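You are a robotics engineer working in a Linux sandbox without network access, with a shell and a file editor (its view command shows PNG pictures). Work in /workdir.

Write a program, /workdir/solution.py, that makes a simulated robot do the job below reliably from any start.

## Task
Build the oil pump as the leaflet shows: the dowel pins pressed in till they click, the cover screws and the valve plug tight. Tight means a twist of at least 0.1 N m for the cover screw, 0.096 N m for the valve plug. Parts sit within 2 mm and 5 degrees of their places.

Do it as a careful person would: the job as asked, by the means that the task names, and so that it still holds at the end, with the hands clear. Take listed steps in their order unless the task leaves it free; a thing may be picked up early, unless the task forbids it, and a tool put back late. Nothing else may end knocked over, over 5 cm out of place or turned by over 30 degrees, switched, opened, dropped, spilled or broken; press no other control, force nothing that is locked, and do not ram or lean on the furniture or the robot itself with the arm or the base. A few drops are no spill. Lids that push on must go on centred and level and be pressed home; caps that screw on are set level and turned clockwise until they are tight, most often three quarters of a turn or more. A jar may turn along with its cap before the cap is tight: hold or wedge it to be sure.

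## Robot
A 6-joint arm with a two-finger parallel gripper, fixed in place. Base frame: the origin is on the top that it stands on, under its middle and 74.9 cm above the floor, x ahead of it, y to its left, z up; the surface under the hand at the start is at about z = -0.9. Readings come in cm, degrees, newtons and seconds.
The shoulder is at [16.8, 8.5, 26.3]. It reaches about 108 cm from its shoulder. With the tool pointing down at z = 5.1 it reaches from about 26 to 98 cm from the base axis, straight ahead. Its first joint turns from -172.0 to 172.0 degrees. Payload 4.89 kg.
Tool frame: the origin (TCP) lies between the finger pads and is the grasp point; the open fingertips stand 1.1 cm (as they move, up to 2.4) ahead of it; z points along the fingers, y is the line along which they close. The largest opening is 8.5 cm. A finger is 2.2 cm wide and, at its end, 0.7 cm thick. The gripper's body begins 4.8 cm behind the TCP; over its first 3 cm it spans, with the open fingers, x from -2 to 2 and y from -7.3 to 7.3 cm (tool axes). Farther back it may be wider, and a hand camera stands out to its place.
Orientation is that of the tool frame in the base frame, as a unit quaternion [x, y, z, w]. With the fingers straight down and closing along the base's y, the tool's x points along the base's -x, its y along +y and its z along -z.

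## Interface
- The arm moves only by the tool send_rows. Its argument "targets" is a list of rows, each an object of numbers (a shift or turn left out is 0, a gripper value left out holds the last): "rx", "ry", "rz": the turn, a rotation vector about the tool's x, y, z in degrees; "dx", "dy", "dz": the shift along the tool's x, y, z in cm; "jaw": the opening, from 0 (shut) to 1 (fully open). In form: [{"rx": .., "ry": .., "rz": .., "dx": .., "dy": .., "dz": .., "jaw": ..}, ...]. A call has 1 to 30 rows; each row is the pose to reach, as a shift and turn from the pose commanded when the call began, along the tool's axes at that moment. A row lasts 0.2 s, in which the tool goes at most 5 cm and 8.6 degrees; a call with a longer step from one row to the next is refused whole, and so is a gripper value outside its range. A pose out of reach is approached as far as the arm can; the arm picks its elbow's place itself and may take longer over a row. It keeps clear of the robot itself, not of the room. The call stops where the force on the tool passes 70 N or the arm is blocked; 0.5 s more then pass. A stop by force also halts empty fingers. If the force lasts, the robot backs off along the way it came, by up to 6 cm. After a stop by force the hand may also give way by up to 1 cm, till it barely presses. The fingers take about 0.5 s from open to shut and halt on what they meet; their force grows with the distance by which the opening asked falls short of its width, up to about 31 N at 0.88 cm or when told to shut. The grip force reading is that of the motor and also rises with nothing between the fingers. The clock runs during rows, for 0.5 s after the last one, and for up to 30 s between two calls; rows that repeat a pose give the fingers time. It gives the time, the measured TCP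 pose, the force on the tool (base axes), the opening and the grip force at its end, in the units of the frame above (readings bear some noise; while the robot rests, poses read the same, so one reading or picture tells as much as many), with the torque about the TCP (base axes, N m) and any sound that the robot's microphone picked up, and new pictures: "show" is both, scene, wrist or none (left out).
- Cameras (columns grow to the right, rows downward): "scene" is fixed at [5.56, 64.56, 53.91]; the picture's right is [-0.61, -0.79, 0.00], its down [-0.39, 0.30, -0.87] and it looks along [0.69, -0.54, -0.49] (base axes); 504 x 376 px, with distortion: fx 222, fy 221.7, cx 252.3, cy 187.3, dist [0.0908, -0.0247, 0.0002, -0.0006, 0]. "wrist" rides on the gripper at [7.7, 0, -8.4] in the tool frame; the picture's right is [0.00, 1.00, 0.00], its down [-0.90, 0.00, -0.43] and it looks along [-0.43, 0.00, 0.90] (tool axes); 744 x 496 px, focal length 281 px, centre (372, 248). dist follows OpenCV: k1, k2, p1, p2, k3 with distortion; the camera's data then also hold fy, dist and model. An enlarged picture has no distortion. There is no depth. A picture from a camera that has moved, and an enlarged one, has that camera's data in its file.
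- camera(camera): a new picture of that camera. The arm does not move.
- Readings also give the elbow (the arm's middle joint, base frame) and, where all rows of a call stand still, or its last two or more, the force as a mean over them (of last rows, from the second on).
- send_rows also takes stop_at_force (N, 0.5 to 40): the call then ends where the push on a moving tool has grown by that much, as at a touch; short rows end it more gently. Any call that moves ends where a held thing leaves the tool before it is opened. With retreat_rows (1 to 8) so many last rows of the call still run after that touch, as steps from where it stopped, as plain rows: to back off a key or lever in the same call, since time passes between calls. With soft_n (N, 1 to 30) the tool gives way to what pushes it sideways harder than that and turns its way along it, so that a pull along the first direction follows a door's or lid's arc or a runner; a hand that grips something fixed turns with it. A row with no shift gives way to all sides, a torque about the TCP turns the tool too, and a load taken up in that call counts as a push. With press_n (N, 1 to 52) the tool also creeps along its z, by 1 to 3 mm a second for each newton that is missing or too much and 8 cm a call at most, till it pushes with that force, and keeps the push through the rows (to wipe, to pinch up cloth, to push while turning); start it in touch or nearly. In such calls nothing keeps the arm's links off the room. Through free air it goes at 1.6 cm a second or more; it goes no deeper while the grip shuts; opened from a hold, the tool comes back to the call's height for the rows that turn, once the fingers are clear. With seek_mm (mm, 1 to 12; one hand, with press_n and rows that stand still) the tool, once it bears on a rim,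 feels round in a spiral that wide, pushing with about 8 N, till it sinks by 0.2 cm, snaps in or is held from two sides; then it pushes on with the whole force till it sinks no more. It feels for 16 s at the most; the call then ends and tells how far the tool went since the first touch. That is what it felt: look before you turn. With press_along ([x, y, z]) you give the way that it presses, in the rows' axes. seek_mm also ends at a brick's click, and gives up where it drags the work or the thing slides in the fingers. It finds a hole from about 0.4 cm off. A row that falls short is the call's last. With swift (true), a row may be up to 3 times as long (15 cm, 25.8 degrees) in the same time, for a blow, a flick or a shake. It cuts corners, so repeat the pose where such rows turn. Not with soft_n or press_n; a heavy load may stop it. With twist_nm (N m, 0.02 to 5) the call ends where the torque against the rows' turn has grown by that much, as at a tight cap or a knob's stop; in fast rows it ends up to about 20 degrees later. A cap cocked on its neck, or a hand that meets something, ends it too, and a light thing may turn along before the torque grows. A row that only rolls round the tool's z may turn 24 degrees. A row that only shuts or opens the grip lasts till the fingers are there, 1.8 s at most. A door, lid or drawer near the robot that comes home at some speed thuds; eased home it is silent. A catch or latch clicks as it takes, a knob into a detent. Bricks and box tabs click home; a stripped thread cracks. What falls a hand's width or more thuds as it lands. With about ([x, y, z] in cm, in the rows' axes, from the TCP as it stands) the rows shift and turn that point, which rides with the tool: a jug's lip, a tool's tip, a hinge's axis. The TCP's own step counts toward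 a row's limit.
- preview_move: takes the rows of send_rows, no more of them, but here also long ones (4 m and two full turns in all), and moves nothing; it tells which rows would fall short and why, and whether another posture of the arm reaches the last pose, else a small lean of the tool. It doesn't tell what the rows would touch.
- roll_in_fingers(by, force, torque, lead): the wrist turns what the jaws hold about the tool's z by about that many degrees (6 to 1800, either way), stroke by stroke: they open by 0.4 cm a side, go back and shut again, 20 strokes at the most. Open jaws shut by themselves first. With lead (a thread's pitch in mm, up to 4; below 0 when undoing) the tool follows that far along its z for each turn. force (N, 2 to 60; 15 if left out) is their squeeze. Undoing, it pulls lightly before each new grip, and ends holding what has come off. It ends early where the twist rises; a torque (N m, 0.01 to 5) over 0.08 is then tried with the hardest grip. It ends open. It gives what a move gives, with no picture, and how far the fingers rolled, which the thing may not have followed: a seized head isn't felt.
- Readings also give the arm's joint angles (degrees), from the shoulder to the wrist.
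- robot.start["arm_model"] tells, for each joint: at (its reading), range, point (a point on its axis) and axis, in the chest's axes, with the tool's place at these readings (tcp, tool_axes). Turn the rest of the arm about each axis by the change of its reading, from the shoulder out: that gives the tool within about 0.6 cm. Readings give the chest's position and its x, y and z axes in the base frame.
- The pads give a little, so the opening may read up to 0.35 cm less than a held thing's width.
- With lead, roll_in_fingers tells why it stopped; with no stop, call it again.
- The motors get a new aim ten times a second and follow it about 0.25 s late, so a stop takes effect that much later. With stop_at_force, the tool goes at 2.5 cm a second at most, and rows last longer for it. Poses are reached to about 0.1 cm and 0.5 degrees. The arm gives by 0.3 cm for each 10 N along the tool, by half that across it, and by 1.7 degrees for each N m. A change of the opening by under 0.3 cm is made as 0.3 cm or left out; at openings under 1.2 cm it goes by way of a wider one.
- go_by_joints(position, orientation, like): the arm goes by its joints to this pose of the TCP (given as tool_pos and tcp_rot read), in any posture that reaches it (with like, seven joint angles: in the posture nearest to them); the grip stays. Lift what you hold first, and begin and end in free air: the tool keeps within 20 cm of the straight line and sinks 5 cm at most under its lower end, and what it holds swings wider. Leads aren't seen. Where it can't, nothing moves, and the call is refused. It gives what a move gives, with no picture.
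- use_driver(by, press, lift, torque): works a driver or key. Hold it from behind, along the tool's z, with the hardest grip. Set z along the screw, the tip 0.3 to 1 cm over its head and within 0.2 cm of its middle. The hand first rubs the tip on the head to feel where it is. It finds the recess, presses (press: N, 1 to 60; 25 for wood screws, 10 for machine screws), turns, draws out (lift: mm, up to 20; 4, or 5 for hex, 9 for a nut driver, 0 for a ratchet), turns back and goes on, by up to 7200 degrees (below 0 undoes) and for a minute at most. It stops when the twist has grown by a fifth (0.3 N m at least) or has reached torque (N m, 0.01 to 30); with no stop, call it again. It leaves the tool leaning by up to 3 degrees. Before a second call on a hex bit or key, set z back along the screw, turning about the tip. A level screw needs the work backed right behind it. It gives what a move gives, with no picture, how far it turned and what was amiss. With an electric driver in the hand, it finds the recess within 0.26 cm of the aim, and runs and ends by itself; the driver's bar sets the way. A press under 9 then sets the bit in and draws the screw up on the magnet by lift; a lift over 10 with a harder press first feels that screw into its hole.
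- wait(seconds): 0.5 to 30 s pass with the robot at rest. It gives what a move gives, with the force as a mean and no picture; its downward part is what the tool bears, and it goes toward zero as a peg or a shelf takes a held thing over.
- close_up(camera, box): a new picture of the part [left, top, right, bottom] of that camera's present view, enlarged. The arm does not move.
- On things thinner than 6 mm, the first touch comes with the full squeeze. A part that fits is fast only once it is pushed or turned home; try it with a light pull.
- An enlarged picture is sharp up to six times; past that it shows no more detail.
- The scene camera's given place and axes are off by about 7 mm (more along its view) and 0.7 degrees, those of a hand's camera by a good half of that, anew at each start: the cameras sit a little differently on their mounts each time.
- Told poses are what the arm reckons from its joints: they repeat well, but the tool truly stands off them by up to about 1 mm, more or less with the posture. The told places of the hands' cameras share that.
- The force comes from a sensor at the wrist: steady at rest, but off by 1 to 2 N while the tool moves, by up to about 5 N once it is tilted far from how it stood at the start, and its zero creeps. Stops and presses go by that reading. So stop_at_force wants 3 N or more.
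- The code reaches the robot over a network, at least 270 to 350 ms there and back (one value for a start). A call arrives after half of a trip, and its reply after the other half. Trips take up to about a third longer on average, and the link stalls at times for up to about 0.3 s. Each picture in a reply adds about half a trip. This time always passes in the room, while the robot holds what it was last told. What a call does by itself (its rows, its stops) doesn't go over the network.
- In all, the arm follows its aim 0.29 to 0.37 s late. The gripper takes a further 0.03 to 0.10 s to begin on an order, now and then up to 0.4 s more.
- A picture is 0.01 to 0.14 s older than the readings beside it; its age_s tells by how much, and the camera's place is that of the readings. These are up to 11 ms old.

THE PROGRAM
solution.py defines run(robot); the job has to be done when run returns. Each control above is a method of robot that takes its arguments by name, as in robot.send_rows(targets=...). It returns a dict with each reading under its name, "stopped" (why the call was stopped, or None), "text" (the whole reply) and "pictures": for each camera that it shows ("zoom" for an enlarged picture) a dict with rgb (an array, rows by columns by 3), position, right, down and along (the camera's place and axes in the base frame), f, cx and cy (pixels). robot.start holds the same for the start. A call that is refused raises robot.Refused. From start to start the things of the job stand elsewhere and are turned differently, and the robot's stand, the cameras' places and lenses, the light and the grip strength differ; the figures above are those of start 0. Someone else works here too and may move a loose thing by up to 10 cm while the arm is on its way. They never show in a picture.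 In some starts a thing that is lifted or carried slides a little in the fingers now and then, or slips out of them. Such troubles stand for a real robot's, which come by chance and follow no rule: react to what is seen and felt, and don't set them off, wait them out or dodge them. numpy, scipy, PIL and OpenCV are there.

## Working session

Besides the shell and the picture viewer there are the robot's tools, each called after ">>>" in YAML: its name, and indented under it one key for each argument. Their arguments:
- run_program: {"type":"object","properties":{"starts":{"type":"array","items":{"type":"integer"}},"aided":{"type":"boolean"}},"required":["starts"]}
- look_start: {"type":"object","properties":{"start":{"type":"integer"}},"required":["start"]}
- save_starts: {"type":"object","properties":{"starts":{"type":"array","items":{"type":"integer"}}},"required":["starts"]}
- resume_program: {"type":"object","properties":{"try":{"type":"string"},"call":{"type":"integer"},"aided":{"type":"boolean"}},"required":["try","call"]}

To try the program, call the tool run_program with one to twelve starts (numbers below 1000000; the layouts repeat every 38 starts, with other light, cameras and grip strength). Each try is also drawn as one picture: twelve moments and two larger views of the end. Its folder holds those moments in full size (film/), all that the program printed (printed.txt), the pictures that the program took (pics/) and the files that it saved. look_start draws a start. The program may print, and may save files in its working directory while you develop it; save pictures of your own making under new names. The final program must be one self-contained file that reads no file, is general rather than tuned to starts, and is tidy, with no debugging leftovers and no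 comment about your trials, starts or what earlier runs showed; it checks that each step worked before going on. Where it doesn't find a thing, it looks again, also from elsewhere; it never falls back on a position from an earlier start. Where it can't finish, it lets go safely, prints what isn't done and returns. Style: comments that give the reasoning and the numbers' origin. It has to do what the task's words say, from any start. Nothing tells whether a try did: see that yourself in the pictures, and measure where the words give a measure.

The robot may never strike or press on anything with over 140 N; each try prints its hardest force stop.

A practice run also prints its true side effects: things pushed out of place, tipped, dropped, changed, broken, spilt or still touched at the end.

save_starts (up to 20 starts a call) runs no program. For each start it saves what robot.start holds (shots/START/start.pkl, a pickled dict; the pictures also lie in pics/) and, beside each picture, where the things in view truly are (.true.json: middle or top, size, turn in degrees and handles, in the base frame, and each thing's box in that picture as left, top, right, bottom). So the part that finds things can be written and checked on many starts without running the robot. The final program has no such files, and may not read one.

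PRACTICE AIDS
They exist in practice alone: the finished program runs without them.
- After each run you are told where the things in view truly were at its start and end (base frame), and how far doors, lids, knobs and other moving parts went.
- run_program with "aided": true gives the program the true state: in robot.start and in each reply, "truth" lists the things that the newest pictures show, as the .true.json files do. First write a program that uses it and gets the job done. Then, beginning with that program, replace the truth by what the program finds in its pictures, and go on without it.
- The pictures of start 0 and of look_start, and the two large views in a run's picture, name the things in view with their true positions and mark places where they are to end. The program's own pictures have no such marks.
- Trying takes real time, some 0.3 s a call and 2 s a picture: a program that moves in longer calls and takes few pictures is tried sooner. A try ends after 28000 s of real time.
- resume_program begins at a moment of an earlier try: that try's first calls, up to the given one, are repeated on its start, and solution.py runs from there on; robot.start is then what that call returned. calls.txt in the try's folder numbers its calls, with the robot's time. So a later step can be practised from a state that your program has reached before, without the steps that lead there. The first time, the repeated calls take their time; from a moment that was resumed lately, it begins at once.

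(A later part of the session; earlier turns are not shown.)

```bash
cd /workdir; cat src/80_build.py; cat exp/dbg.py exp/dbg2.py
```

```text
# ------------------------------------------------------------------------------------------------
# The steps of the leaflet
# ------------------------------------------------------------------------------------------------

# Heights of the parts' middles over the pump's face, from their sizes and their holes' depths.
ROTOR_HOME, PLUNGER_HOME, SPRING_HOME = -1.25, -3.13, -1.08
DOWEL_STARTED, DOWEL_HOME = 0.55, 0.15
SCREW_STARTED, SCREW_HOME = 0.62, 0.02
PLUG_STARTED, PLUG_HOME = 1.52, 1.1
SCREW_PITCH, PLUG_PITCH = 0.1, 0.15  # M6 and M16 x 1.5
TOLERANCE = 0.15  # of a part's height; the task allows 0.2
TIGHT = 0.28      # N m: the task's 0.1 with ample margin for the wrist sensor's error of about 0.05


class Builder:
    """Every step can be begun anew after a setback: it first looks at what is already done."""

    def __init__(self, robot):
        self.arm, self.bench = Arm(robot), Bench()
        self.rover = Rover(self.arm, self.bench)
        self.scout = Scout(self.rover)
        self.handler = Handler(self.scout)
        self.tight = set()  # the screws whose twist has grown

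    def steps(self):
        return [("finding the things", self.survey),
                ("the outer rotor", self.fit_outer_rotor),
                ("the inner rotor", self.fit_inner_rotor),
                *((f"dowel pin {k + 1}", functools.partial(self.fit_dowel, hole))
                  for k, hole in enumerate(DOWEL_HOLES)),
                ("the cover", self.fit_cover),
                *((f"setting cover screw {k + 1}", functools.partial(self.set_screw, hole))
                  for k, hole in enumerate(SCREW_HOLES)),
                ("tightening the cover screws", self.tighten_screws),
                ("the relief plunger", functools.partial(self.fit_in_bore, PLUNGER, PLUNGER_HOME)),
                ("the relief spring", functools.partial(self.fit_in_bore, SPRING, SPRING_HOME)),
                ("the valve plug", self.fit_plug)]

    def persist(self, name, step):
        self.arm.sounds = ""
        for _ in range(10):
            try:
                return step()
            except (Setback, self.arm.robot.Refused) as setback:
                print(f"{name}: {setback}")
                self.handler.recover()
        raise Lost(f"{name} did not work out")

    def rise_to(self, z):
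        self.arm.go(raised(self.arm.aim, max(1, z - place_of(self.arm.pose)[2])))

    def survey(self):
        self.bench.clear()
        self.rise_to(38)
        self.scout.survey()

    def on_pump(self, place, z, yaw=0.0):
        return self.bench.pump @ level((place[0], place[1], z), yaw)

    def on_cover(self, hole, z):
        return level(carried(self.bench.pose_of(COVER), hole - SHAFT + z * UP), 0)

    def stands_proud(self, part, pose, sunk_to, least=LIKELY):
        """How far a part stands above the pose, going by its edges above the height sunk_to in its
        own frame; infinity if it is not seen there. Deep in a bore, it shows only from straight above."""
        shape = part.kind.shape.above(sunk_to)
        top = carried(pose, (0, 0, shape.corners[:, 2].max()))
        depth = -self.bench.terrain(0, [part]).gap(top[None])
        views = self.rover.views_of(top, shape.size, without=[part], slant=min(40, round(heading((depth, 0.25)))))
        merit, found = seated_fit(part.kind, shape, views, pose)
        if merit < least:
            return np.inf
        part.pose, part.sunk_to = found, sunk_to
        return place_of(found - pose)[2]

    def put(self, kind, seat, rest, sunk_to, tolerance=TOLERANCE):
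        """Lets a part go at its seat and sees that it comes to the pose rest; one that has hung up
        gets a light push."""
        for part in self.bench.loose(kind):
            if length(place_of(part.pose - rest)[:2]) < 1.5:
                if self.stands_proud(part, rest, sunk_to, SURE) < tolerance:
                    return part
        part = self.handler.take(kind, seat)
        self.handler.insert(seat)
        self.handler.let_go()
        proud = self.stands_proud(part, rest, sunk_to)
        if tolerance < proud < np.inf:
            self.handler.press_on(part, 6)
            proud = self.stands_proud(part, rest, sunk_to)
        if proud > tolerance:
            raise Setback(f"the {kind.name} is not seen in its place")
        return part

    def fit_outer_rotor(self):
        """It fills its pocket, so the fingers stay above the face and it slides the last centimetre."""
        home = self.on_pump((0, 0), ROTOR_HOME)
        seat = Seat(home @ shift(z=1.1), 1.35, 0.7, (PUMP_FACE, self.bench.pump), 6)
        self.put(OUTER_ROTOR, seat, home, 1.0).fitted = True

    def fit_inner_rotor(self):
        """Its four lobes mesh with the outer rotor's five, so it is turned 5/4 as far as that is."""
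        yaw = heading((inverse(self.bench.pump) @ self.bench.pose_of(OUTER_ROTOR))[:3, 0])
        home = self.on_pump(SHAFT, ROTOR_HOME, 1.25 * wrap(yaw, OUTER_ROTOR.period))
        seat = Seat(home, 4.05, 1.0, (PUMP_FACE, self.bench.pump), 6)
        self.put(INNER_ROTOR, seat, home, 1.0).fitted = True

    def has_clicked(self):
        return "snap" in self.arm.sounds or "click" in self.arm.sounds

    def fit_dowel(self, hole):
        """The pin is stood in its hole, taken anew from straight above, and pushed till it clicks."""
        started = self.on_pump(hole, DOWEL_STARTED)
        pin = self.put(DOWEL, Seat(started, 0.56, 0.15, (PUMP_FACE, self.bench.pump)), started, 0.0, 0.35)
        if not self.has_clicked():
            self.push_by_sides(pin)
        for force in 15, 28, 40:
            if not self.has_clicked():
                self.handler.press_on(pin, force)
        if self.stands_proud(pin, self.on_pump(hole, DOWEL_HOME), 0.0) > TOLERANCE:
            self.arm.sounds = ""
            raise Setback("the dowel pin has not gone home")
        pin.fitted = True

    def push_by_sides(self, pin):
        """The jaws keep the pin upright, but slip on it at about 20 N. Their tips begin 0.85 cm over
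        the pump's face and stop short of it."""
        arm = self.arm
        place = np.r_[place_of(pin.pose)[:2], place_of(self.bench.pump)[2] + 0.85 + fingertip(0.77)]
        tools = np.array([hand_down(place, yaw) for yaw in range(0, 360, 15)])
        room = self.bench.terrain(0.5, [pin]).clearance(tools, 2.0)
        tool = self.handler.reach_round(pin, self.handler.by_ease(tools[room >= room.max() - 0.1])[0], 2.0)
        arm.set_jaws(0)
        for depth in np.arange(0.15, 1.5, 0.15):
            arm.follow([moved(tool, -depth * UP)] * 2)
            if self.has_clicked() or place_of(tool - arm.pose)[2] > 0.7:
                break
        arm.follow([arm.pose])
        self.handler.let_go()

    def fit_cover(self):
        home = self.on_pump(SHAFT, 0)
        self.put(COVER, Seat(home, 1.55, 0.15, (PUMP_FACE, self.bench.pump), 8), home, 0.1).fitted = True

    def set_screw(self, hole):
        started = self.on_cover(hole, SCREW_STARTED)
        seat = Seat(started, 1.11, 0.4, (COVER.shape, self.bench.pose_of(COVER)))
        self.put(SCREW, seat, started, 0.3, 0.25).fitted = True

    def tighten_screws(self):
        """The heads are measured once the screwdriver, which hides them, is back in its stand."""
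        screws = [min(self.bench.all(SCREW), key=lambda screw: apart(screw.pose, self.on_pump(hole, 0)))
                  for hole in SCREW_HOLES]
        for screw, hole in zip(screws, SCREW_HOLES):
            self.drive_home(screw, hole)
        self.return_driver()
        for screw, hole in zip(screws, SCREW_HOLES):
            if self.stands_proud(screw, self.on_pump(hole, SCREW_HOME), 0.6) > TOLERANCE:
                self.tight.remove(screw)
                raise Setback("a cover screw is not down on the cover")

    def drive_home(self, screw, hole):
        """A call of use_driver makes about two of a screw's six turns, and leaves the hand leaning.
        It also works the handle up between the pads; in its stand the screwdriver is taken anew."""
        for _ in range(14):
            if screw in self.tight:
                return
            head = max(place_of(screw.pose - self.bench.pump)[2], SCREW_HOME) + SCREW.shape.corners[:, 2].max()
            seat = Seat(self.on_cover(hole, head + 0.6 + DRIVER_TIP), 0.0, 0.0,
                        (COVER.shape, self.bench.pose_of(COVER)), in_line=True)
            if not self.rover.hold:
                self.handler.take(DRIVER, seat)
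            tool, inner = self.handler.line_up(seat), self.rover.hold.inner
            tip = carried(inner, -DRIVER_TIP * UP)  # 9.3 cm ahead of the TCP when freshly taken
            if length(tip[:2]) > 0.35 or tip[2] < 7.8 or angle_between(axis_of(inner), -UP) > 3.5:
                self.handler.put_down()
                continue
            self.arm.go(tool, step=0.5)
            turned, stop = self.arm.drive(3000, TIGHT)
            screw.pose = moved(screw.pose, -SCREW_PITCH * turned / 360 * UP)
            if "twist" in stop:
                self.tight.add(screw)
            self.arm.lift(1.5)
        raise Setback("a cover screw does not get tight")

    def return_driver(self):
        for _ in range(3):
            if self.rover.hold:
                self.handler.put_down()
            driver = self.scout.find(DRIVER)
            if not self.scout.locate(driver):
                self.bench.forget(driver)
            elif apart(driver.pose, self.handler.driver_seat().pose) < 0.7:
                return
            else:
                self.handler.take(DRIVER, self.handler.driver_seat())
        raise Setback("the screwdriver is not back in its stand")

    def fit_in_bore(self, kind, z):
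        """The fingers reach no deeper than the bore's mouth, from where the part slides down. Its
        height there is known less well, but the plug pushes home what may be left."""
        at_mouth = self.on_pump(VALVE_MOUTH, VALVE_MOUTH[2] - kind.shape.corners[:, 2].min())
        seat = Seat(at_mouth @ shift(z=-1.2), 1.2, 0.5, (TOWER_TOP, self.bench.pump))
        self.put(kind, seat, self.on_pump(VALVE_MOUTH, z), 0.9, 0.6).fitted = True

    def fit_plug(self):
        started = self.on_pump(VALVE_MOUTH, PLUG_STARTED)
        seat = Seat(started, 0.3, 0.1, (TOWER_TOP, self.bench.pump))
        plug = self.put(PLUG, seat, started, -0.2, 0.2)
        self.screw_in(plug)
        if self.stands_proud(plug, self.on_pump(VALVE_MOUTH, PLUG_HOME), -0.2) > TOLERANCE:
            raise Setback("the valve plug is not down on its seat")
        plug.fitted = True

    def screw_in(self, plug):
        """Turns the plug by its flats, a third of a turn at a time, with the fingertips 0.2 cm over
        its flange. The hand follows the thread down and keeps the last joint between -120 and 90."""
        def turn_back():
            arm.roll(-60 * round((joints_for(arm.aim)[5] + 90) / 60), opening)

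        arm, opening = self.arm, 3.1
        place = place_of(plug.pose) + (0.15 + fingertip(1.9)) * UP
        tools = np.array([hand_down(place, heading(plug.pose[:3, 0]) + yaw) for yaw in range(0, 360, 60)])
        tool = tools[np.nan_to_num(np.abs(joints_for(tools)[:, 5] + 90), nan=360).argmin()]
        tool = self.handler.reach_round(plug, tool, opening)
        lowest = place_of(tool - plug.pose + self.on_pump(VALVE_MOUTH, PLUG_HOME))[2]
        for _ in range(20):
            idle = arm.twist
            sink = min(PLUG_PITCH / 3, place_of(arm.aim)[2] - lowest)
            met = arm.roll(120, 0, sink, step=5, twist_nm=0.08) or abs(arm.twist - idle) > 0.1
            for _ in range(12 if met else 0):
                if abs(arm.twist - idle) > TIGHT:
                    arm.follow([arm.pose])
                    return self.handler.let_go()
                arm.roll(2.5)
            if not arm.squeezes:
                raise Setback("the jaws have slipped off the valve plug")
            turn_back()
        raise Setback("the valve plug does not get tight")

    def withdraw(self):
        """Whatever is still held by now cannot be laid down, and is let go where it touches."""
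        if self.arm.squeezes:
            with suppress(Setback):
                self.arm.feel(moved(self.arm.aim, (self.bench.floor - place_of(self.arm.aim)[2]) * UP), 4, 0.5)
            with suppress(Setback):
                self.handler.let_go()
        with suppress(Setback):
            self.rise_to(25)


def run(robot):
    builder = Builder(robot)
    steps = builder.steps()
    try:
        while steps:
            builder.persist(*steps[0])
            steps.pop(0)
        print("The pump is built.")
    except Lost as reason:
        print(f"Stopped, as {reason}. Not done: {', '.join(name for name, _ in steps)}.")
    builder.withdraw()

import pickle,time,os
np.set_printoptions(precision=2,suppress=True,linewidth=170,legacy='1.25')
LOG=open('log.txt','a'); G={}
def log(*a):
    arm=G.get('arm'); print(f"[{G.get('n',0)} {arm.reply['time'] if arm else 0:.0f}]",*a,file=LOG,flush=True)
def rel(p):
    try: q=inverse(G['bench'].pump)@p
    except Exception: q=p
    return f"{place_of(q)} t{angle_between(axis_of(q),UP):.1f} h{heading(axis_of(q)):.0f} y{heading(q[:3,0]):.1f}"
def pack(v): return dict(rgb=cv2.imencode('.jpg',np.uint8(v.rgb.clip(0,255)),[1,96,cv2.IMWRITE_JPEG_SAMPLING_FACTOR,cv2.IMWRITE_JPEG_SAMPLING_FACTOR_444])[1],told=v.told,focal=v.focal,centre=v.centre,usable=cv2.imencode('.png',v.usable)[1],mount=np.linalg.inv(v.told)@v.pose)
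def state():
    b=G['bench']; return dict(things=[(t.kind.name,t.pose,t.fitted) for t in b.things],floor=b.floor,unseen=b.unseen,mount=G['rover'].mount,tint=G['scout'].bench_tint,n=G.get('n',0))
def dump(name,**d):
    os.makedirs('d',exist_ok=True)
    pickle.dump(state()|{k:([pack(x) for x in v] if isinstance(v,list) and v and isinstance(v[0],View) else v) for k,v in d.items()},open(f"d/{G.get('n',0):04d}_{name}.pkl",'wb'))
def wrapm(cls,name):
    def deco(f):
        old=getattr(cls,name); setattr(cls,name,lambda s,*a,**k:f(old,s,*a,**k))
    return deco
class Counted:
    def __init__(s,r): s.r=r; s.start=r.start; s.Refused=r.Refused
    def __getattr__(s,n):
        def f(**k):
            G['n']=G.get('n',0)+1; return getattr(s.r,n)(**k)
        return f
@wrapm(Arm,'__init__')
def _(old,s,robot): old(s,Counted(robot)); G['arm']=s
@wrapm(Scout,'__init__')
def _(old,s,rover): old(s,rover); G.update(scout=s,rover=rover,bench=rover.bench)
@wrapm(Scout,'calibrate')
def _(old,s):
    p=s.bench.pump; old(s); log('calibrated',place_of(s.bench.pump),'first',rel(p),place_of(s.rover.mount),turn_vector(s.rover.mount),np.array([agreement(PUMP_FACE,[v],s.bench.pump) for v in G['views']]))
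@wrapm(Rover,'views_of')
def _(old,s,*a,**k): G['views']=old(s,*a,**k); return G['views']
@wrapm(Scout,'sort_out')
def _(old,s,views,centre,reach):
    log('sort_out',reach,[k.name for k in s.missing()]); dump('sort',views=views,centre=centre,reach=reach); old(s,views,centre,reach); log('  still missing',[k.name for k in s.missing()]); dump('sorted')
@wrapm(Scout,'recognise')
def _(old,s,*a,**k): r=old(s,*a,**k); G.setdefault('rec',[]).append(r); return r
@wrapm(Scout,'examine')
def _(old,s,spot,size):
    G['rec']=[]; st=state(); r=old(s,spot,size); dump('examine',views=G['views'],spot=spot,before=st)
    log(' examine',carried(inverse(s.bench.pump),spot).round(1),[(round(m,2),k.name) for m,k,p in G['rec']],rel(r.pose) if r else 'NOTHING'); return r
def _pm(s,**k):
    G['n']=G.get('n',0)+1
    try: r=s.r.preview_move(**k)
    except s.Refused as e: log('   preview refused',str(e)[:150]); raise
    if 'would fall short' in r['text']:
        t=k['targets'][-1]; T=G['arm'].aim@frame([t[c] for c in('dx','dy','dz')],turn([t[c] for c in('rx','ry','rz')])[:3,:3])
        log('   preview',len(k['targets']),joints_for(G['arm'].aim).round(0),joints_for(T).round(0),r['text'][:230].replace('\n',' '))
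    return r
Counted.preview_move=_pm
@wrapm(Arm,'follow')
def _(old,s,poses,*a,**k):
    r=old(s,poses,*a,**k)
    if r=='out of reach': log('   SHORT',joints_for(poses[-1]).round(0),apart(s.pose,poses[-1]),s.reply['text'][:250].replace('\n',' '))
    return r

def rd(): r=G['arm'].reply; return f"F{r['ft_force']} Tz{r['wrist_torque'][2]} o{r['opening']} {r.get('heard') or ''}"
@wrapm(Builder,'persist')
def _(old,s,name,step):
    def st():
        log('STEP',name)
        if s.bench.things: dump('step',step=name)
        try: return step()
        except (Setback,s.arm.robot.Refused) as e: log('SETBACK',str(e)[:110]); raise
    return old(s,name,st)
@wrapm(Scout,'locate')
def _(old,s,th):
    p=th.pose; G['rec']=[]; st=state(); r=old(s,th); dump('locate',views=G['views'],kind=th.kind.name,prior=p,pose=th.pose)
    log(' locate',th.kind.name,r,f'{agreement(th.shape,G["views"],th.pose):.2f}',rel(th.pose),f'moved {apart(p,th.pose):.2f}'); return r
@wrapm(Handler,'grasp')
def _(old,s,T,h):
    g=inverse(h.inner)
    log(f' grasp w{h.width} open{h.opening:.1f} lean{angle_between(axis_of(g),-UP):.0f} tilt{angle_between(axis_of(T),-UP):.0f} cam{T[2,0]:.1f} tipmid',carried(g,(0,0,fingertip(h.width))))
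    return old(s,T,h)
@wrapm(Handler,'draw_out')
def _(old,s,th,T,way):
    log(' stroke',rel(T),way@G['bench'].pump[:3,:3]); old(s,th,T,way)
@wrapm(Handler,'offset_of')
def _(old,s,sh,p,view=None):
    v=view or s.rover.close_view(place_of(p),3*sh.size+2); r=old(s,sh,p,v)
    if not view: dump('hover',views=[v],prior=p)
    log('   mark' if view else '   hover',r,f'{agreement(sh,[v],refine(sh,[v],p,SHIFT_FREEDOM,stiffness=40)):.2f}'); return r
_inf=in_fingers
def in_fingers(kind,v,tool,i0):
    dump('hand',views=[v],kind=kind.name,tool=tool,inner=i0); m,p=_inf(kind,v,tool,i0); q=inverse(tool)@p
    log('   in hand',place_of(q-i0),turn_vector(q@inverse(i0)).round(0),f'{m:.2f}',G['arm'].opening); return m,p
@wrapm(Handler,'line_up')
def _(old,s,seat): G['goal']=old(s,seat); return G['goal']
@wrapm(Handler,'press_on')
def _(old,s,th,f): log(' press_on',th.kind.name,f); old(s,th,f)
@wrapm(Handler,'insert')
def _(old,s,seat):
    G['ins']=1
    try: return old(s,seat)
    finally: G['ins']=0
@wrapm(Arm,'feel')
def _(old,s,pose,force,step=.15):
    r=old(s,pose,force,step)
    if r or (G.get('ins') and step<1): log('   feel',r,place_of(s.pose)-place_of(G['goal'] if G.get('ins') and step<1 else pose),rd())
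    return r
@wrapm(Arm,'note')
def _(old,s,r):
    old(s,r)
    if 'arm' in G and (r.get('heard') or 'turned' in r or length(np.array(r['ft_force']))>15): log('   !',r.get('turned'),r['stopped'],rel(s.pose),rd())
@wrapm(Arm,'roll')
def _(old,s,a,*b,**k):
    r=old(s,a,*b,**k)
    if a>0: log('   roll',a,(r or '')[:40],rel(s.pose)[:20],rd())
    return r
@wrapm(Handler,'lay_down')
def _(old,s): th=s.rover.hold.thing; old(s); log(' laid',rel(th.pose))
_sf=seated_fit
def seated_fit(kind,shape,views,pose):
    m,p=_sf(kind,shape,views,pose); dump('seat',views=views,kind=kind.name,prior=pose,pose=p,lowest=shape._lowest); log(' seated',kind.name,f'{m:.2f}',rel(p)); return m,p
@wrapm(Builder,'steps')
def _(old,s):
    S=old(s)
    if os.path.exists('/workdir/resume.txt') and s.arm.reply['time']>1:
        a=open('/workdir/resume.txt').read().split('\n'); d=pickle.load(open(a[0].strip(),'rb')); K={k.name:k for k in list(globals().values()) if isinstance(k,Kind)}
        for n,p,f in d['things']: s.bench.add(K[n],p).fitted=f
        s.bench.floor=d['floor']; s.bench.unseen=d['unseen']; s.rover.mount=d['mount']; s.scout.bench_tint=d['tint']; G['n']=d['n']
        S=S[[n for n,_ in S].index(d['step']):]
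        if a[1:] and a[1].strip(): env=globals()|dict(S=S,s=s); exec('\n'.join(a[1:]),env); S=env['S']
    return S
@wrapm(Rover,'__init__')
def _(old,s,arm,bench):
    if 'wrist' not in arm.robot.start.get('pictures',{}): arm.robot.start=dict(arm.robot.start,pictures=arm.robot.r.camera(camera='wrist')['pictures'])
    old(s,arm,bench)
_run=run
def run(robot):
    if 'tool_pos' not in robot.start: robot.start.update(robot.wait(seconds=.5))
    try: _run(robot)
    except Exception:
        import traceback; log('CRASH',traceback.format_exc()[-900:])
    import resource; log('END cpu',round(time.process_time()),'MB',resource.getrusage(0).ru_maxrss//1000)
```

```bash
cd /workdir; cat src/40_things.py src/50_scout.py
```

```text
# ------------------------------------------------------------------------------------------------
# The things of the job
# ------------------------------------------------------------------------------------------------

# The pump's frame: the origin is the pocket's middle on the top face, x points to the valve tower.
SCREW_HOLES = [polar(3.8, angle) for angle in (90, 215, 325)]
DOWEL_HOLES = [polar(3.6, angle) for angle in (25, 155)]
SHAFT = np.array([0.282, 0.0, 0.0])
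VALVE_MOUTH = np.array([8.077, 0.0, 0.787])
PUMP_HEIGHT, PLATE_TOP, COVER_THICKNESS = 6.02, -5.22, 0.63
STAND_HEIGHT, STAND_DEPTH, DRIVER_TIP = 4.2, 3.31, 4.75
LEAFLET_LEAN = 28.0


@dataclass(frozen=True)
class Grip:
    """A stretch of a part's axis by which it can be held, and its width there."""
    width: float
    low: float
    high: float
    flats: tuple = ()  # headings in the part's frame along which the jaws may close; none if round
    by_ends: bool = False  # end to end instead: low and high then span the end faces


@dataclass(eq=False)
class Kind:
    name: str
    shape: Shape
    period: float = 0.0    # of its symmetry about its own z; 0 if it is round
    flips: bool = False    # whether its two ends are alike
    grips: tuple = ()      # the best first
    tilts: tuple = (0,)    # of its axis when it rests on something flat
    odd_tilts: tuple = ()  # the same when it leans on something or has fallen
    tints: tuple = (-9, 9)  # the range of log(blue / red) in its colour, against the bench's


@dataclass(eq=False)
class Thing:
    kind: Kind
    pose: np.ndarray
    fitted: bool = False
    tried: tuple = ()  # tool poses of the grasps made on it where it now is
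    sunk_to: float = None  # the height in its own frame below which it is hidden in a hole

    @property
    def shape(self):
        return self.kind.shape if self.sunk_to is None else self.kind.shape.above(self.sunk_to)

    def corners(self):
        return carried(self.pose, self.kind.shape.corners)

    def covers(self, spot, margin):
        outline = cv2.convexHull(np.float32(self.corners()[:, :2]))
        return cv2.pointPolygonTest(outline, spot[:2].tolist(), True) > -margin

    def solids(self):
        return [carried(self.pose, solid) for solid in self.kind.shape.solids]


def flange_outline():
    points = np.vstack([circle(0.95, hole) for hole in SCREW_HOLES + DOWEL_HOLES] + [circle(3.51)])
    return points[ConvexHull(points).vertices]


def outer_lobes(widened=0.0):
    """The outer rotor's bore: a circle into which five round lobes stand."""
    off = np.radians(wrap(np.arange(0, 360, 3), 72))
    square = (0.926 - widened) ** 2 - (2.221 * np.sin(off)) ** 2
    to_lobe = np.where(square > 0, 2.221 * np.cos(off) - np.sqrt(np.abs(square)), np.inf)
    return circle(1, count=120) * np.minimum(1.914 + widened, to_lobe)[:, None]


def inner_lobes():
    angles = np.linspace(0, 2 * np.pi, 96, endpoint=False)
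    radii = 1.204 - 0.289 * np.cos(4 * angles) + 0.052 * np.cos(8 * angles)
    return circle(1, count=96) * radii[:, None]


def bevelled(outline, bottom, top, bevel):
    return [(bottom, outline), (top - bevel, outline), (top, inset(outline, bevel))]


def with_pump_holes(shape):
    shape.hole((0, 0), 0, 2.533, 0.11).hole(VALVE_MOUTH, VALVE_MOUTH[2], 0.74, 0.144)
    for hole in SCREW_HOLES:
        shape.hole(hole, 0, 0.307, 0.11)
    for hole in DOWEL_HOLES:
        shape.hole(hole, 0, 0.418, 0.11)
    return shape


def pump_face_shape():
    """The sharp edges at the pump's top, on which the camera is calibrated."""
    shape = Shape(0.08).loft([(-0.075, flange_outline()), (0, inset(flange_outline(), 0.075))])
    return with_pump_holes(shape.turned([(0.687, 1.4), (0.787, 1.3)], centre=VALVE_MOUTH))


def pump_shape():
    plate = rectangle(18.97, 12.5, (2.285, 0.25))
    shape = Shape(0.2).loft(bevelled(plate, -PUMP_HEIGHT, PLATE_TOP, 0.145), cornered=True)
    for bolt in itertools.product((-6.11, 10.68), (-4.9, 5.4)):
        shape.turned([(PLATE_TOP, 0.8), (-5.1, 0.8)], centre=bolt)
        shape.turned([(-5.1, 0.55), (-4.65, 0.55)], centre=bolt)
    shape.loft(bevelled(flange_outline(), PLATE_TOP, 0, 0.075))
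    shape.turned([(PLATE_TOP, 1.7), (-4.4, 1.4), (0.687, 1.4), (0.787, 1.3)], [1, 0, 1, 1], VALVE_MOUTH)
    for duct in rectangle(3.6, 2.2, (5.2, 0)), rectangle(1.8, 1.5, (5.3, -1.7)):
        shape.loft([(PLATE_TOP, duct), (-2.2, duct)], [0, 0.3])
    return with_pump_holes(shape)


def cover_shape():
    """The origin is on the underside, under the knob that takes the shaft's end."""
    shape = Shape(0.15).loft(bevelled(flange_outline() - SHAFT[:2], 0, COVER_THICKNESS, 0.08))
    shape.turned([(COVER_THICKNESS, 1.39), (2.65, 1.39), (2.85, 1.19)])
    for holes, radius in (SCREW_HOLES, 0.35), (DOWEL_HOLES, 0.45):
        for hole in holes:
            shape.hole(hole - SHAFT, COVER_THICKNESS, radius, 0.08)
    return shape


def driver_shape():
    section = circle(1, count=48)  # the handle's section is a rounded square, a little oblong
    section = section / (np.abs(section) ** 2.73).sum(1)[:, None] ** (1 / 2.73) * (1.029, 0.971)
    profile = [(-0.45, 1.19), (-0.2, 1.34), (0.1, 1.34), (0.635, 1.243), (1.3, 1.49), (2.1, 1.625),
               (3.0, 1.652), (3.85, 1.646), (4.25, 1.477), (4.48, 1.12), (4.63, 0.6)]
    colour_changes = [z in (0.635, 3.85) for z, _ in profile]
    shape = Shape(0.12).loft([(z, radius * section) for z, radius in profile], colour_changes)
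    return shape.turned([(-4.75, 0.1), (-4.2, 0.3), (-0.45, 0.3)], [0, 0, 0])


def leaflet_shape():
    """An A3 sheet that leans back; the origin is the middle of its lower edge."""
    return Shape(1.0).loft([(z, rectangle(42, 0.3, (0, z * np.tan(np.radians(LEAFLET_LEAN)))))
                            for z in np.linspace(0, 26.5, 19)], [1] + 17 * [0] + [1])


def block_shape(size_x, size_y, height, holes):
    shape = Shape(0.2).loft(bevelled(rectangle(size_x, size_y), 0, height, 0.08), cornered=True)
    for x, y, radius in holes:
        shape.hole((x, y), height, radius, 0.07)
    return shape


PUMP_FACE = pump_face_shape()
TOWER_TOP = PUMP_FACE.above(0.5)
PUMP = Kind("pump body", pump_shape(), 360)
LEAFLET = Kind("leaflet", leaflet_shape(), 360)
TUB = Kind("grease tub", Shape(1.0).turned([(0, 9), (13, 9)]))
STAND = Kind("screwdriver stand", block_shape(9, 9, STAND_HEIGHT, [(0, 0, 0.37)]), 90)
ROTOR_BLOCK = Kind("rotor block", block_shape(16, 10, 2.88, [(4, 0, 0.637)]), 360)
SCREW_BLOCK = Kind("screw block", block_shape(20, 10, 1.7, [
    (-7.5, 2.5, 0.424), (-2.5, 2.5, 0.424), (2.5, 2.5, 0.73), (7.5, 2.5, 0.626),
    (-7.5, -2.5, 0.3), (-2.5, -2.5, 0.3), (2.5, -2.5, 0.3), (7.5, -2.5, 0.765)]), 360)

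STEEL, BRASS, BLUE = (-0.15, 0.55), (-9, -0.2), (0.8, 9)
OUTER_ROTOR = Kind(
    "outer rotor",
    Shape(0.15).turned([(-1.174, 2.4), (-1.074, 2.5), (1.074, 2.5), (1.174, 2.4)])
    .loft([(1.094, outer_lobes()), (1.174, outer_lobes(0.08))], hollow=True),
    72, True, (Grip(5.0, -1.07, 1.07),), (0,), (12, 24, 36, 90))
INNER_ROTOR = Kind(
    "inner rotor",
    Shape(0.1).turned([(-2.8, 0.452), (-2.6, 0.6), (-1.17, 0.6)], [1, 0, 1])
    .turned([(1.17, 0.6), (2.6, 0.6), (2.8, 0.452)], [1, 0, 1])
    .loft([(-1.17, inset(inner_lobes(), 0.1))] + bevelled(inner_lobes(), -1.07, 1.17, 0.1)),
    90, True, (Grip(1.2, 1.3, 2.6), Grip(5.6, -0.45, 0.45, by_ends=True)),
    (0, 90), (30, 46, 60, 74), STEEL)
DOWEL = Kind(
    "dowel pin",
    Shape(0.07).turned([(-1.11, 0.277), (-0.91, 0.385), (0.91, 0.385), (1.11, 0.277)], [1, 0, 0, 1]),
    0, True, (Grip(0.77, -0.91, 0.91), Grip(2.22, -0.27, 0.27, by_ends=True)),
    (90,), (0, 35, 50, 63, 76), STEEL)
COVER = Kind("cover", cover_shape(), 360, False, (Grip(2.8, 0.9, 2.65),), (0,), (8, 16, 24))
SCREW = Kind(
    "cover screw",
    Shape(0.07).turned([(-1.1, 0.18), (-1.0, 0.28), (0.69, 0.28)], [0.5, 0, 0])
    .turned([(0.69, 0.536), (0.973, 0.536), (1.1, 0.435)], [1, 0, 0.5]).drawn(circle(0.3), 1.1),
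    0, False, (Grip(1.06, 0.69, 0.97), Grip(0.56, -1.0, 0.6), Grip(2.2, -0.18, 0.18, by_ends=True)),
    (80,), (0, 35, 51, 66, 94, 108, 124, 140, 180), BRASS)
PLUNGER = Kind(
    "relief plunger",
    Shape(0.07).turned([(-1.0, 0.58), (-0.856, 0.7), (-0.47, 0.7), (0.47, 0.7), (0.856, 0.7),
                        (1.0, 0.58)], [1, 0.3, 1, 1, 0.3, 1]),
    0, True, (Grip(1.4, -0.85, 0.85), Grip(2.0, -0.55, 0.55, by_ends=True)),
    (0, 90), (25, 45, 68), STEEL)
SPRING = Kind(
    "relief spring",
    Shape(0.07).turned([(-1.05, 0.54), (-0.99, 0.59), (0.99, 0.59), (1.05, 0.54)], [0, 0, 0, 0])
    .drawn(circle(0.41), 1.0),
    0, True, (Grip(1.18, -1.0, 1.0), Grip(2.1, -0.55, 0.55, by_ends=True)),
    (0, 90), (25, 45, 68), BLUE)
PLUG = Kind(
    "valve plug",
    Shape(0.09).turned([(-1.03, 0.68), (-0.93, 0.78), (-0.278, 0.78)], [1, 0, 0])
    .turned([(-0.278, 1.15), (-0.05, 1.15)])
    .loft(bevelled(circle(1.1, count=6), -0.05, 1.03, 0.06), cornered=True),
    60, False, (Grip(1.9, 0.05, 0.97, tuple(range(30, 360, 60))),
                Grip(2.1, 0.05, 0.97),  # off its flats, the jaws turn it as they close
                Grip(1.56, -0.93, -0.4), Grip(2.06, -0.65, 0.65, by_ends=True)),
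    (0, 93), (25, 50, 72, 120, 180), BRASS)
DRIVER = Kind(
    "screwdriver", driver_shape(),
    180, False, (Grip(3.2, 2.4, 3.2, (90, 270)), Grip(3.4, 2.0, 3.6)),
    (88,), (35, 50, 64, 76, 100, 115))

WANTED = {OUTER_ROTOR: 1, INNER_ROTOR: 1, DOWEL: 2, COVER: 1, SCREW: 3, PLUNGER: 1, SPRING: 1,
          PLUG: 1, DRIVER: 1}


class Bench:
    """What has been found on the bench."""

    # The plate that the arm stands on, raised on its pedestal.
    ARM_BASE = np.c_[rectangle(38, 25, (-1, 0)), np.full(4, 10.5)]

    def __init__(self):
        self.clear()

    def clear(self):
        self.floor = 0.0    # the arm stands on the bench, so its top is within 1 cm of this
        self.unseen = 28.0  # the height up to which things may stand that have not been found yet
        self.things = []

    def all(self, *kinds):
        return [thing for thing in self.things if thing.kind in kinds]

    def loose(self, kind):
        return [thing for thing in self.all(kind) if not thing.fitted]

    def add(self, kind, pose):
        self.things.append(Thing(kind, pose))
        return self.things[-1]

    def forget(self, *things):
        self.things = [thing for thing in self.things if thing not in things]

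    def pose_of(self, kind):
        return self.all(kind)[0].pose

    @property
    def pump(self):
        return self.pose_of(PUMP)

    def terrain(self, room, without=()):
        solids = [self.ARM_BASE]
        for thing in self.things:
            if thing.kind is LEAFLET:  # it is light and known less well, and its easel is behind it
                around = np.c_[rectangle(3, 7, (0, 2)), np.full(4, 1.0)]
                solids += [carried(thing.pose, np.vstack(solid[:, None] + around))
                           for solid in LEAFLET.shape.solids]
            elif thing not in without:
                solids += thing.solids()
        if room == TRAVEL_ROOM:  # anywhere but within the 26 cm that the shoulder sweeps
            solids += [np.array([SHOULDER * X + polar(radius, azimuth + side, self.unseen)
                                 for radius in (26, 130) for side in (0, 20)])
                       for azimuth in range(0, 360, 20)]
        return Terrain(self.floor, solids, room)


# ------------------------------------------------------------------------------------------------
# Carrying the camera about
# ------------------------------------------------------------------------------------------------

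@functools.lru_cache(maxsize=None)
def cameras_round_origin(distance, slant):
    sights = [(0, 0)] + list(itertools.product(range(0, 360, 30), slant * np.array([0.35, 0.7, 1])))
    return np.array([turn(UP, azimuth) @ turn(Y, zenith) @ shift(z=distance) @ turn(X, 180)
                     @ turn(UP, roll) for azimuth, zenith in sights for roll in range(0, 360, 30)])


class Rover:
    """Takes the hand from place to place over the bench, and takes the pictures."""

    def __init__(self, arm, bench):
        self.arm, self.bench = arm, bench
        self.mount = np.eye(4)  # how the camera truly sits, against its told pose
        self.lens = arm.robot.start["pictures"]["wrist"]
        self.hold = None

    def load(self):
        return [carried(self.hold.inner, self.hold.thing.kind.shape.corners[::3])] if self.hold else []

    def terrain(self, room):
        return self.bench.terrain(room, [self.hold.thing] if self.hold else [])

    def headroom(self, poses, opening=0.0):
        """How far each pose is above the least height for travelling."""
        opening = self.arm.opening if self.hold else opening
        return self.terrain(TRAVEL_ROOM).clearance(poses, opening, self.load()) - TRAVEL_HEIGHT

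    def travel(self, goal, opening=0.0):
        """Goes to the goal clear of everything. Empty jaws take the opening; shut, they hide least."""
        arm = self.arm
        arm.ease_off()
        terrain, widest = self.terrain(TRAVEL_ROOM), max(arm.opening, opening)
        for stops in [goal], [upright(arm.aim), upright(goal), goal]:
            legs = [route(a, b, terrain, widest, self.load()) for a, b in zip([arm.aim] + stops, stops)]
            if all(legs) and arm.would_reach(sum(legs, [])):
                return arm.glide(sum(legs, []), None if self.hold else opening)
        raise NoWay("there is no free way to a pose")

    def approach(self, goal, opening=0.0):
        """Travels to over the goal and feels its way down, as something may have been put there."""
        headroom = self.headroom(goal, opening)[0]
        if np.isinf(headroom):
            raise NoWay("a pose is out of reach")
        if not (self.hold and apart(self.arm.aim, goal) < 1.5 and turned_by(self.arm.aim, goal) < 8):
            self.travel(raised(goal, max(0.5, -headroom)), opening)
        if self.arm.feel(goal, 6, step=1.0):
            raise Setback("the hand met something on its way down")

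    def view(self, picture):
        hand = [prism(outline, (low - 0.05, high + 0.05))
                for outline, low, high in hand_parts(self.arm.opening)[:-2]]
        return View(picture, self.mount, [carried(self.arm.pose, part) for part in hand])

    def mask_load(self, view):
        for solid in self.hold.thing.kind.shape.solids if self.hold else []:
            view.paint(view.usable, carried(self.arm.pose @ self.hold.inner, 1.04 * solid), 0)

    def wide_view(self):
        return self.view(self.arm.robot.camera(camera="wrist")["pictures"]["wrist"])

    def enlarged(self, box):
        return self.arm.robot.close_up(camera="wrist", box=[int(side) for side in box])["pictures"]["zoom"]

    def close_view(self, target, width):
        """A picture of so many cm round the target; more than six times enlarged is no sharper."""
        whole = np.array(self.lens["rgb"].shape[1::-1])
        local = carried(inverse(self.arm.pose @ CAMERA @ self.mount), target)
        size = whole * np.clip(self.lens["f"] * width / local[2] / whole[0], 1 / 6, 1)
        corner = np.clip((whole - size) / 2 + self.lens["f"] * local[:2] / local[2], 0, whole - size)
        return self.view(self.enlarged([*corner, *(corner + size)]))

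    def sharp_view(self):
        """The two thirds of the picture that the hand leaves free, pieced together at three times
        the size."""
        height, width = self.lens["rgb"].shape[:2]
        focal, centre = 3 * self.lens["f"], 3 * np.array([self.lens["cx"], self.lens["cy"]])
        rgb = np.zeros((2 * height, 3 * width, 3), np.uint8)
        for left, top in itertools.product((0, width, 2 * width), (0, height)):
            corner = np.array([left, top])
            tile = self.enlarged(np.r_[np.floor(corner / 3), np.ceil((corner + (width, height)) / 3)])
            scale = focal / tile["f"]
            offset = centre - corner - 0.5 - scale * (np.array([tile["cx"], tile["cy"]]) - 0.5)
            piece = cv2.warpAffine(np.float32(tile["rgb"]), np.c_[scale * np.eye(2), offset],
                                   (width, height), borderMode=cv2.BORDER_REPLICATE)
            if left or top:  # each piece is exposed by itself, so it is matched to its neighbour
                seam = (rgb[top - 1, left:left + width], piece[0]) if top else (
                    rgb[:height, left - 1], piece[:, 0])
                piece *= np.median((seam[0] + 1.0) / (seam[1] + 1))
            rgb[top:top + height, left:left + width] = np.minimum(piece + 0.5, 255)
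        return self.view(tile | {"rgb": rgb, "f": focal, "cx": centre[0], "cy": centre[1]})

    def views_of(self, target, size, count=3, distance=22.0, earlier=(), without=(), aside=0.0,
                 slant=40):
        """Pictures of a thing of this radius from directions that nothing blocks, up to slant off
        the plumb line and 40 degrees apart if that can be had.

        The camera aims low, so that the thing shows above the fingertips; with aside it also aims
        so many degrees to one side, and takes a new roll."""
        cameras = np.vstack([cameras_round_origin(distance + more, slant) for more in (0, 4, 10)])
        poses = (frame(target) @ cameras @ turn(X, -min(heading((distance, size)), 16))
                 @ turn(Y, aside) @ inverse(CAMERA))
        poses = poses[axis_of(poses)[:, 2] < -0.6]
        poses = poses[self.headroom(poses) > 0]
        eyes = place_of(poses @ CAMERA)
        sights = unit(eyes - target)
        spots = target + np.c_[circle(min(size, 0.7), count=6), np.full(6, 0.15)]
        rays = spots[:, None] + sights[:, None, None] * np.geomspace(0.3, distance, 30)[:, None]
        hidden = (self.bench.terrain(0, without).gap(rays) < 0).mean(1)
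        drawback = 500 * hidden + 12 * length(eyes - target)  # costs count as degrees of joint travel
        views = list(earlier)
        for _ in range(min(count + 12, len(poses))):
            steps = np.abs(joints_for(poses) - np.nan_to_num(joints_for(self.arm.aim)))
            cost = drawback + (steps * (2, 2, 1.5, 1, 1, 1)).max(1)
            for view in views:
                spread = np.degrees(np.arccos(np.clip(sights @ unit(view.eye - target), -1, 1)))
                cost += 8 * np.maximum(40 - spread, 0)
                if aside:
                    cost += 150 * (poses[:, :3, 1] @ view.pose[:3, 0])
            drawback[cost.argmin()] = np.inf
            try:
                self.travel(poses[cost.argmin()])
            except NoWay:
                continue
            views.append(self.close_view(target, 3 * size + 3))
            self.mask_load(views[-1])
            if len(views) == len(earlier) + count:
                break
        if len(views) == len(earlier):
            raise Setback("the camera cannot be brought near")
        return views

    def overlook(self, position, target, yaws):
        """Holds the camera high over position, or as near to it as the arm gets, with the target in
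        the middle of the picture's free part, which is 13 degrees off the fingers' direction."""
        offset = (position - SHOULDER) * (1, 1, 0)
        easiest = position - offset + 55 * unit(offset)
        now = np.nan_to_num(joints_for(self.arm.aim))
        for share, rise in itertools.product((0, 0.2, 0.4, 0.6, 0.8, 1), (0, 4, 8, 12)):
            eye = position + share * (easiest - position) + rise * UP
            sight = unit(target - eye)
            swing = turn(unit(np.cross(-UP, sight)), angle_between(-UP, sight))
            poses = np.array([frame(eye) @ swing @ hand_down((0, 0, 0), yaw, 13) @ frame(-place_of(CAMERA))
                              for yaw in yaws])
            for pose in sorted(poses[self.headroom(poses) > 0],
                               key=lambda pose: np.abs(joints_for(pose) - now).max()):
                with suppress(NoWay):
                    return self.travel(pose)
        raise Setback("the camera cannot be brought over the bench")
```

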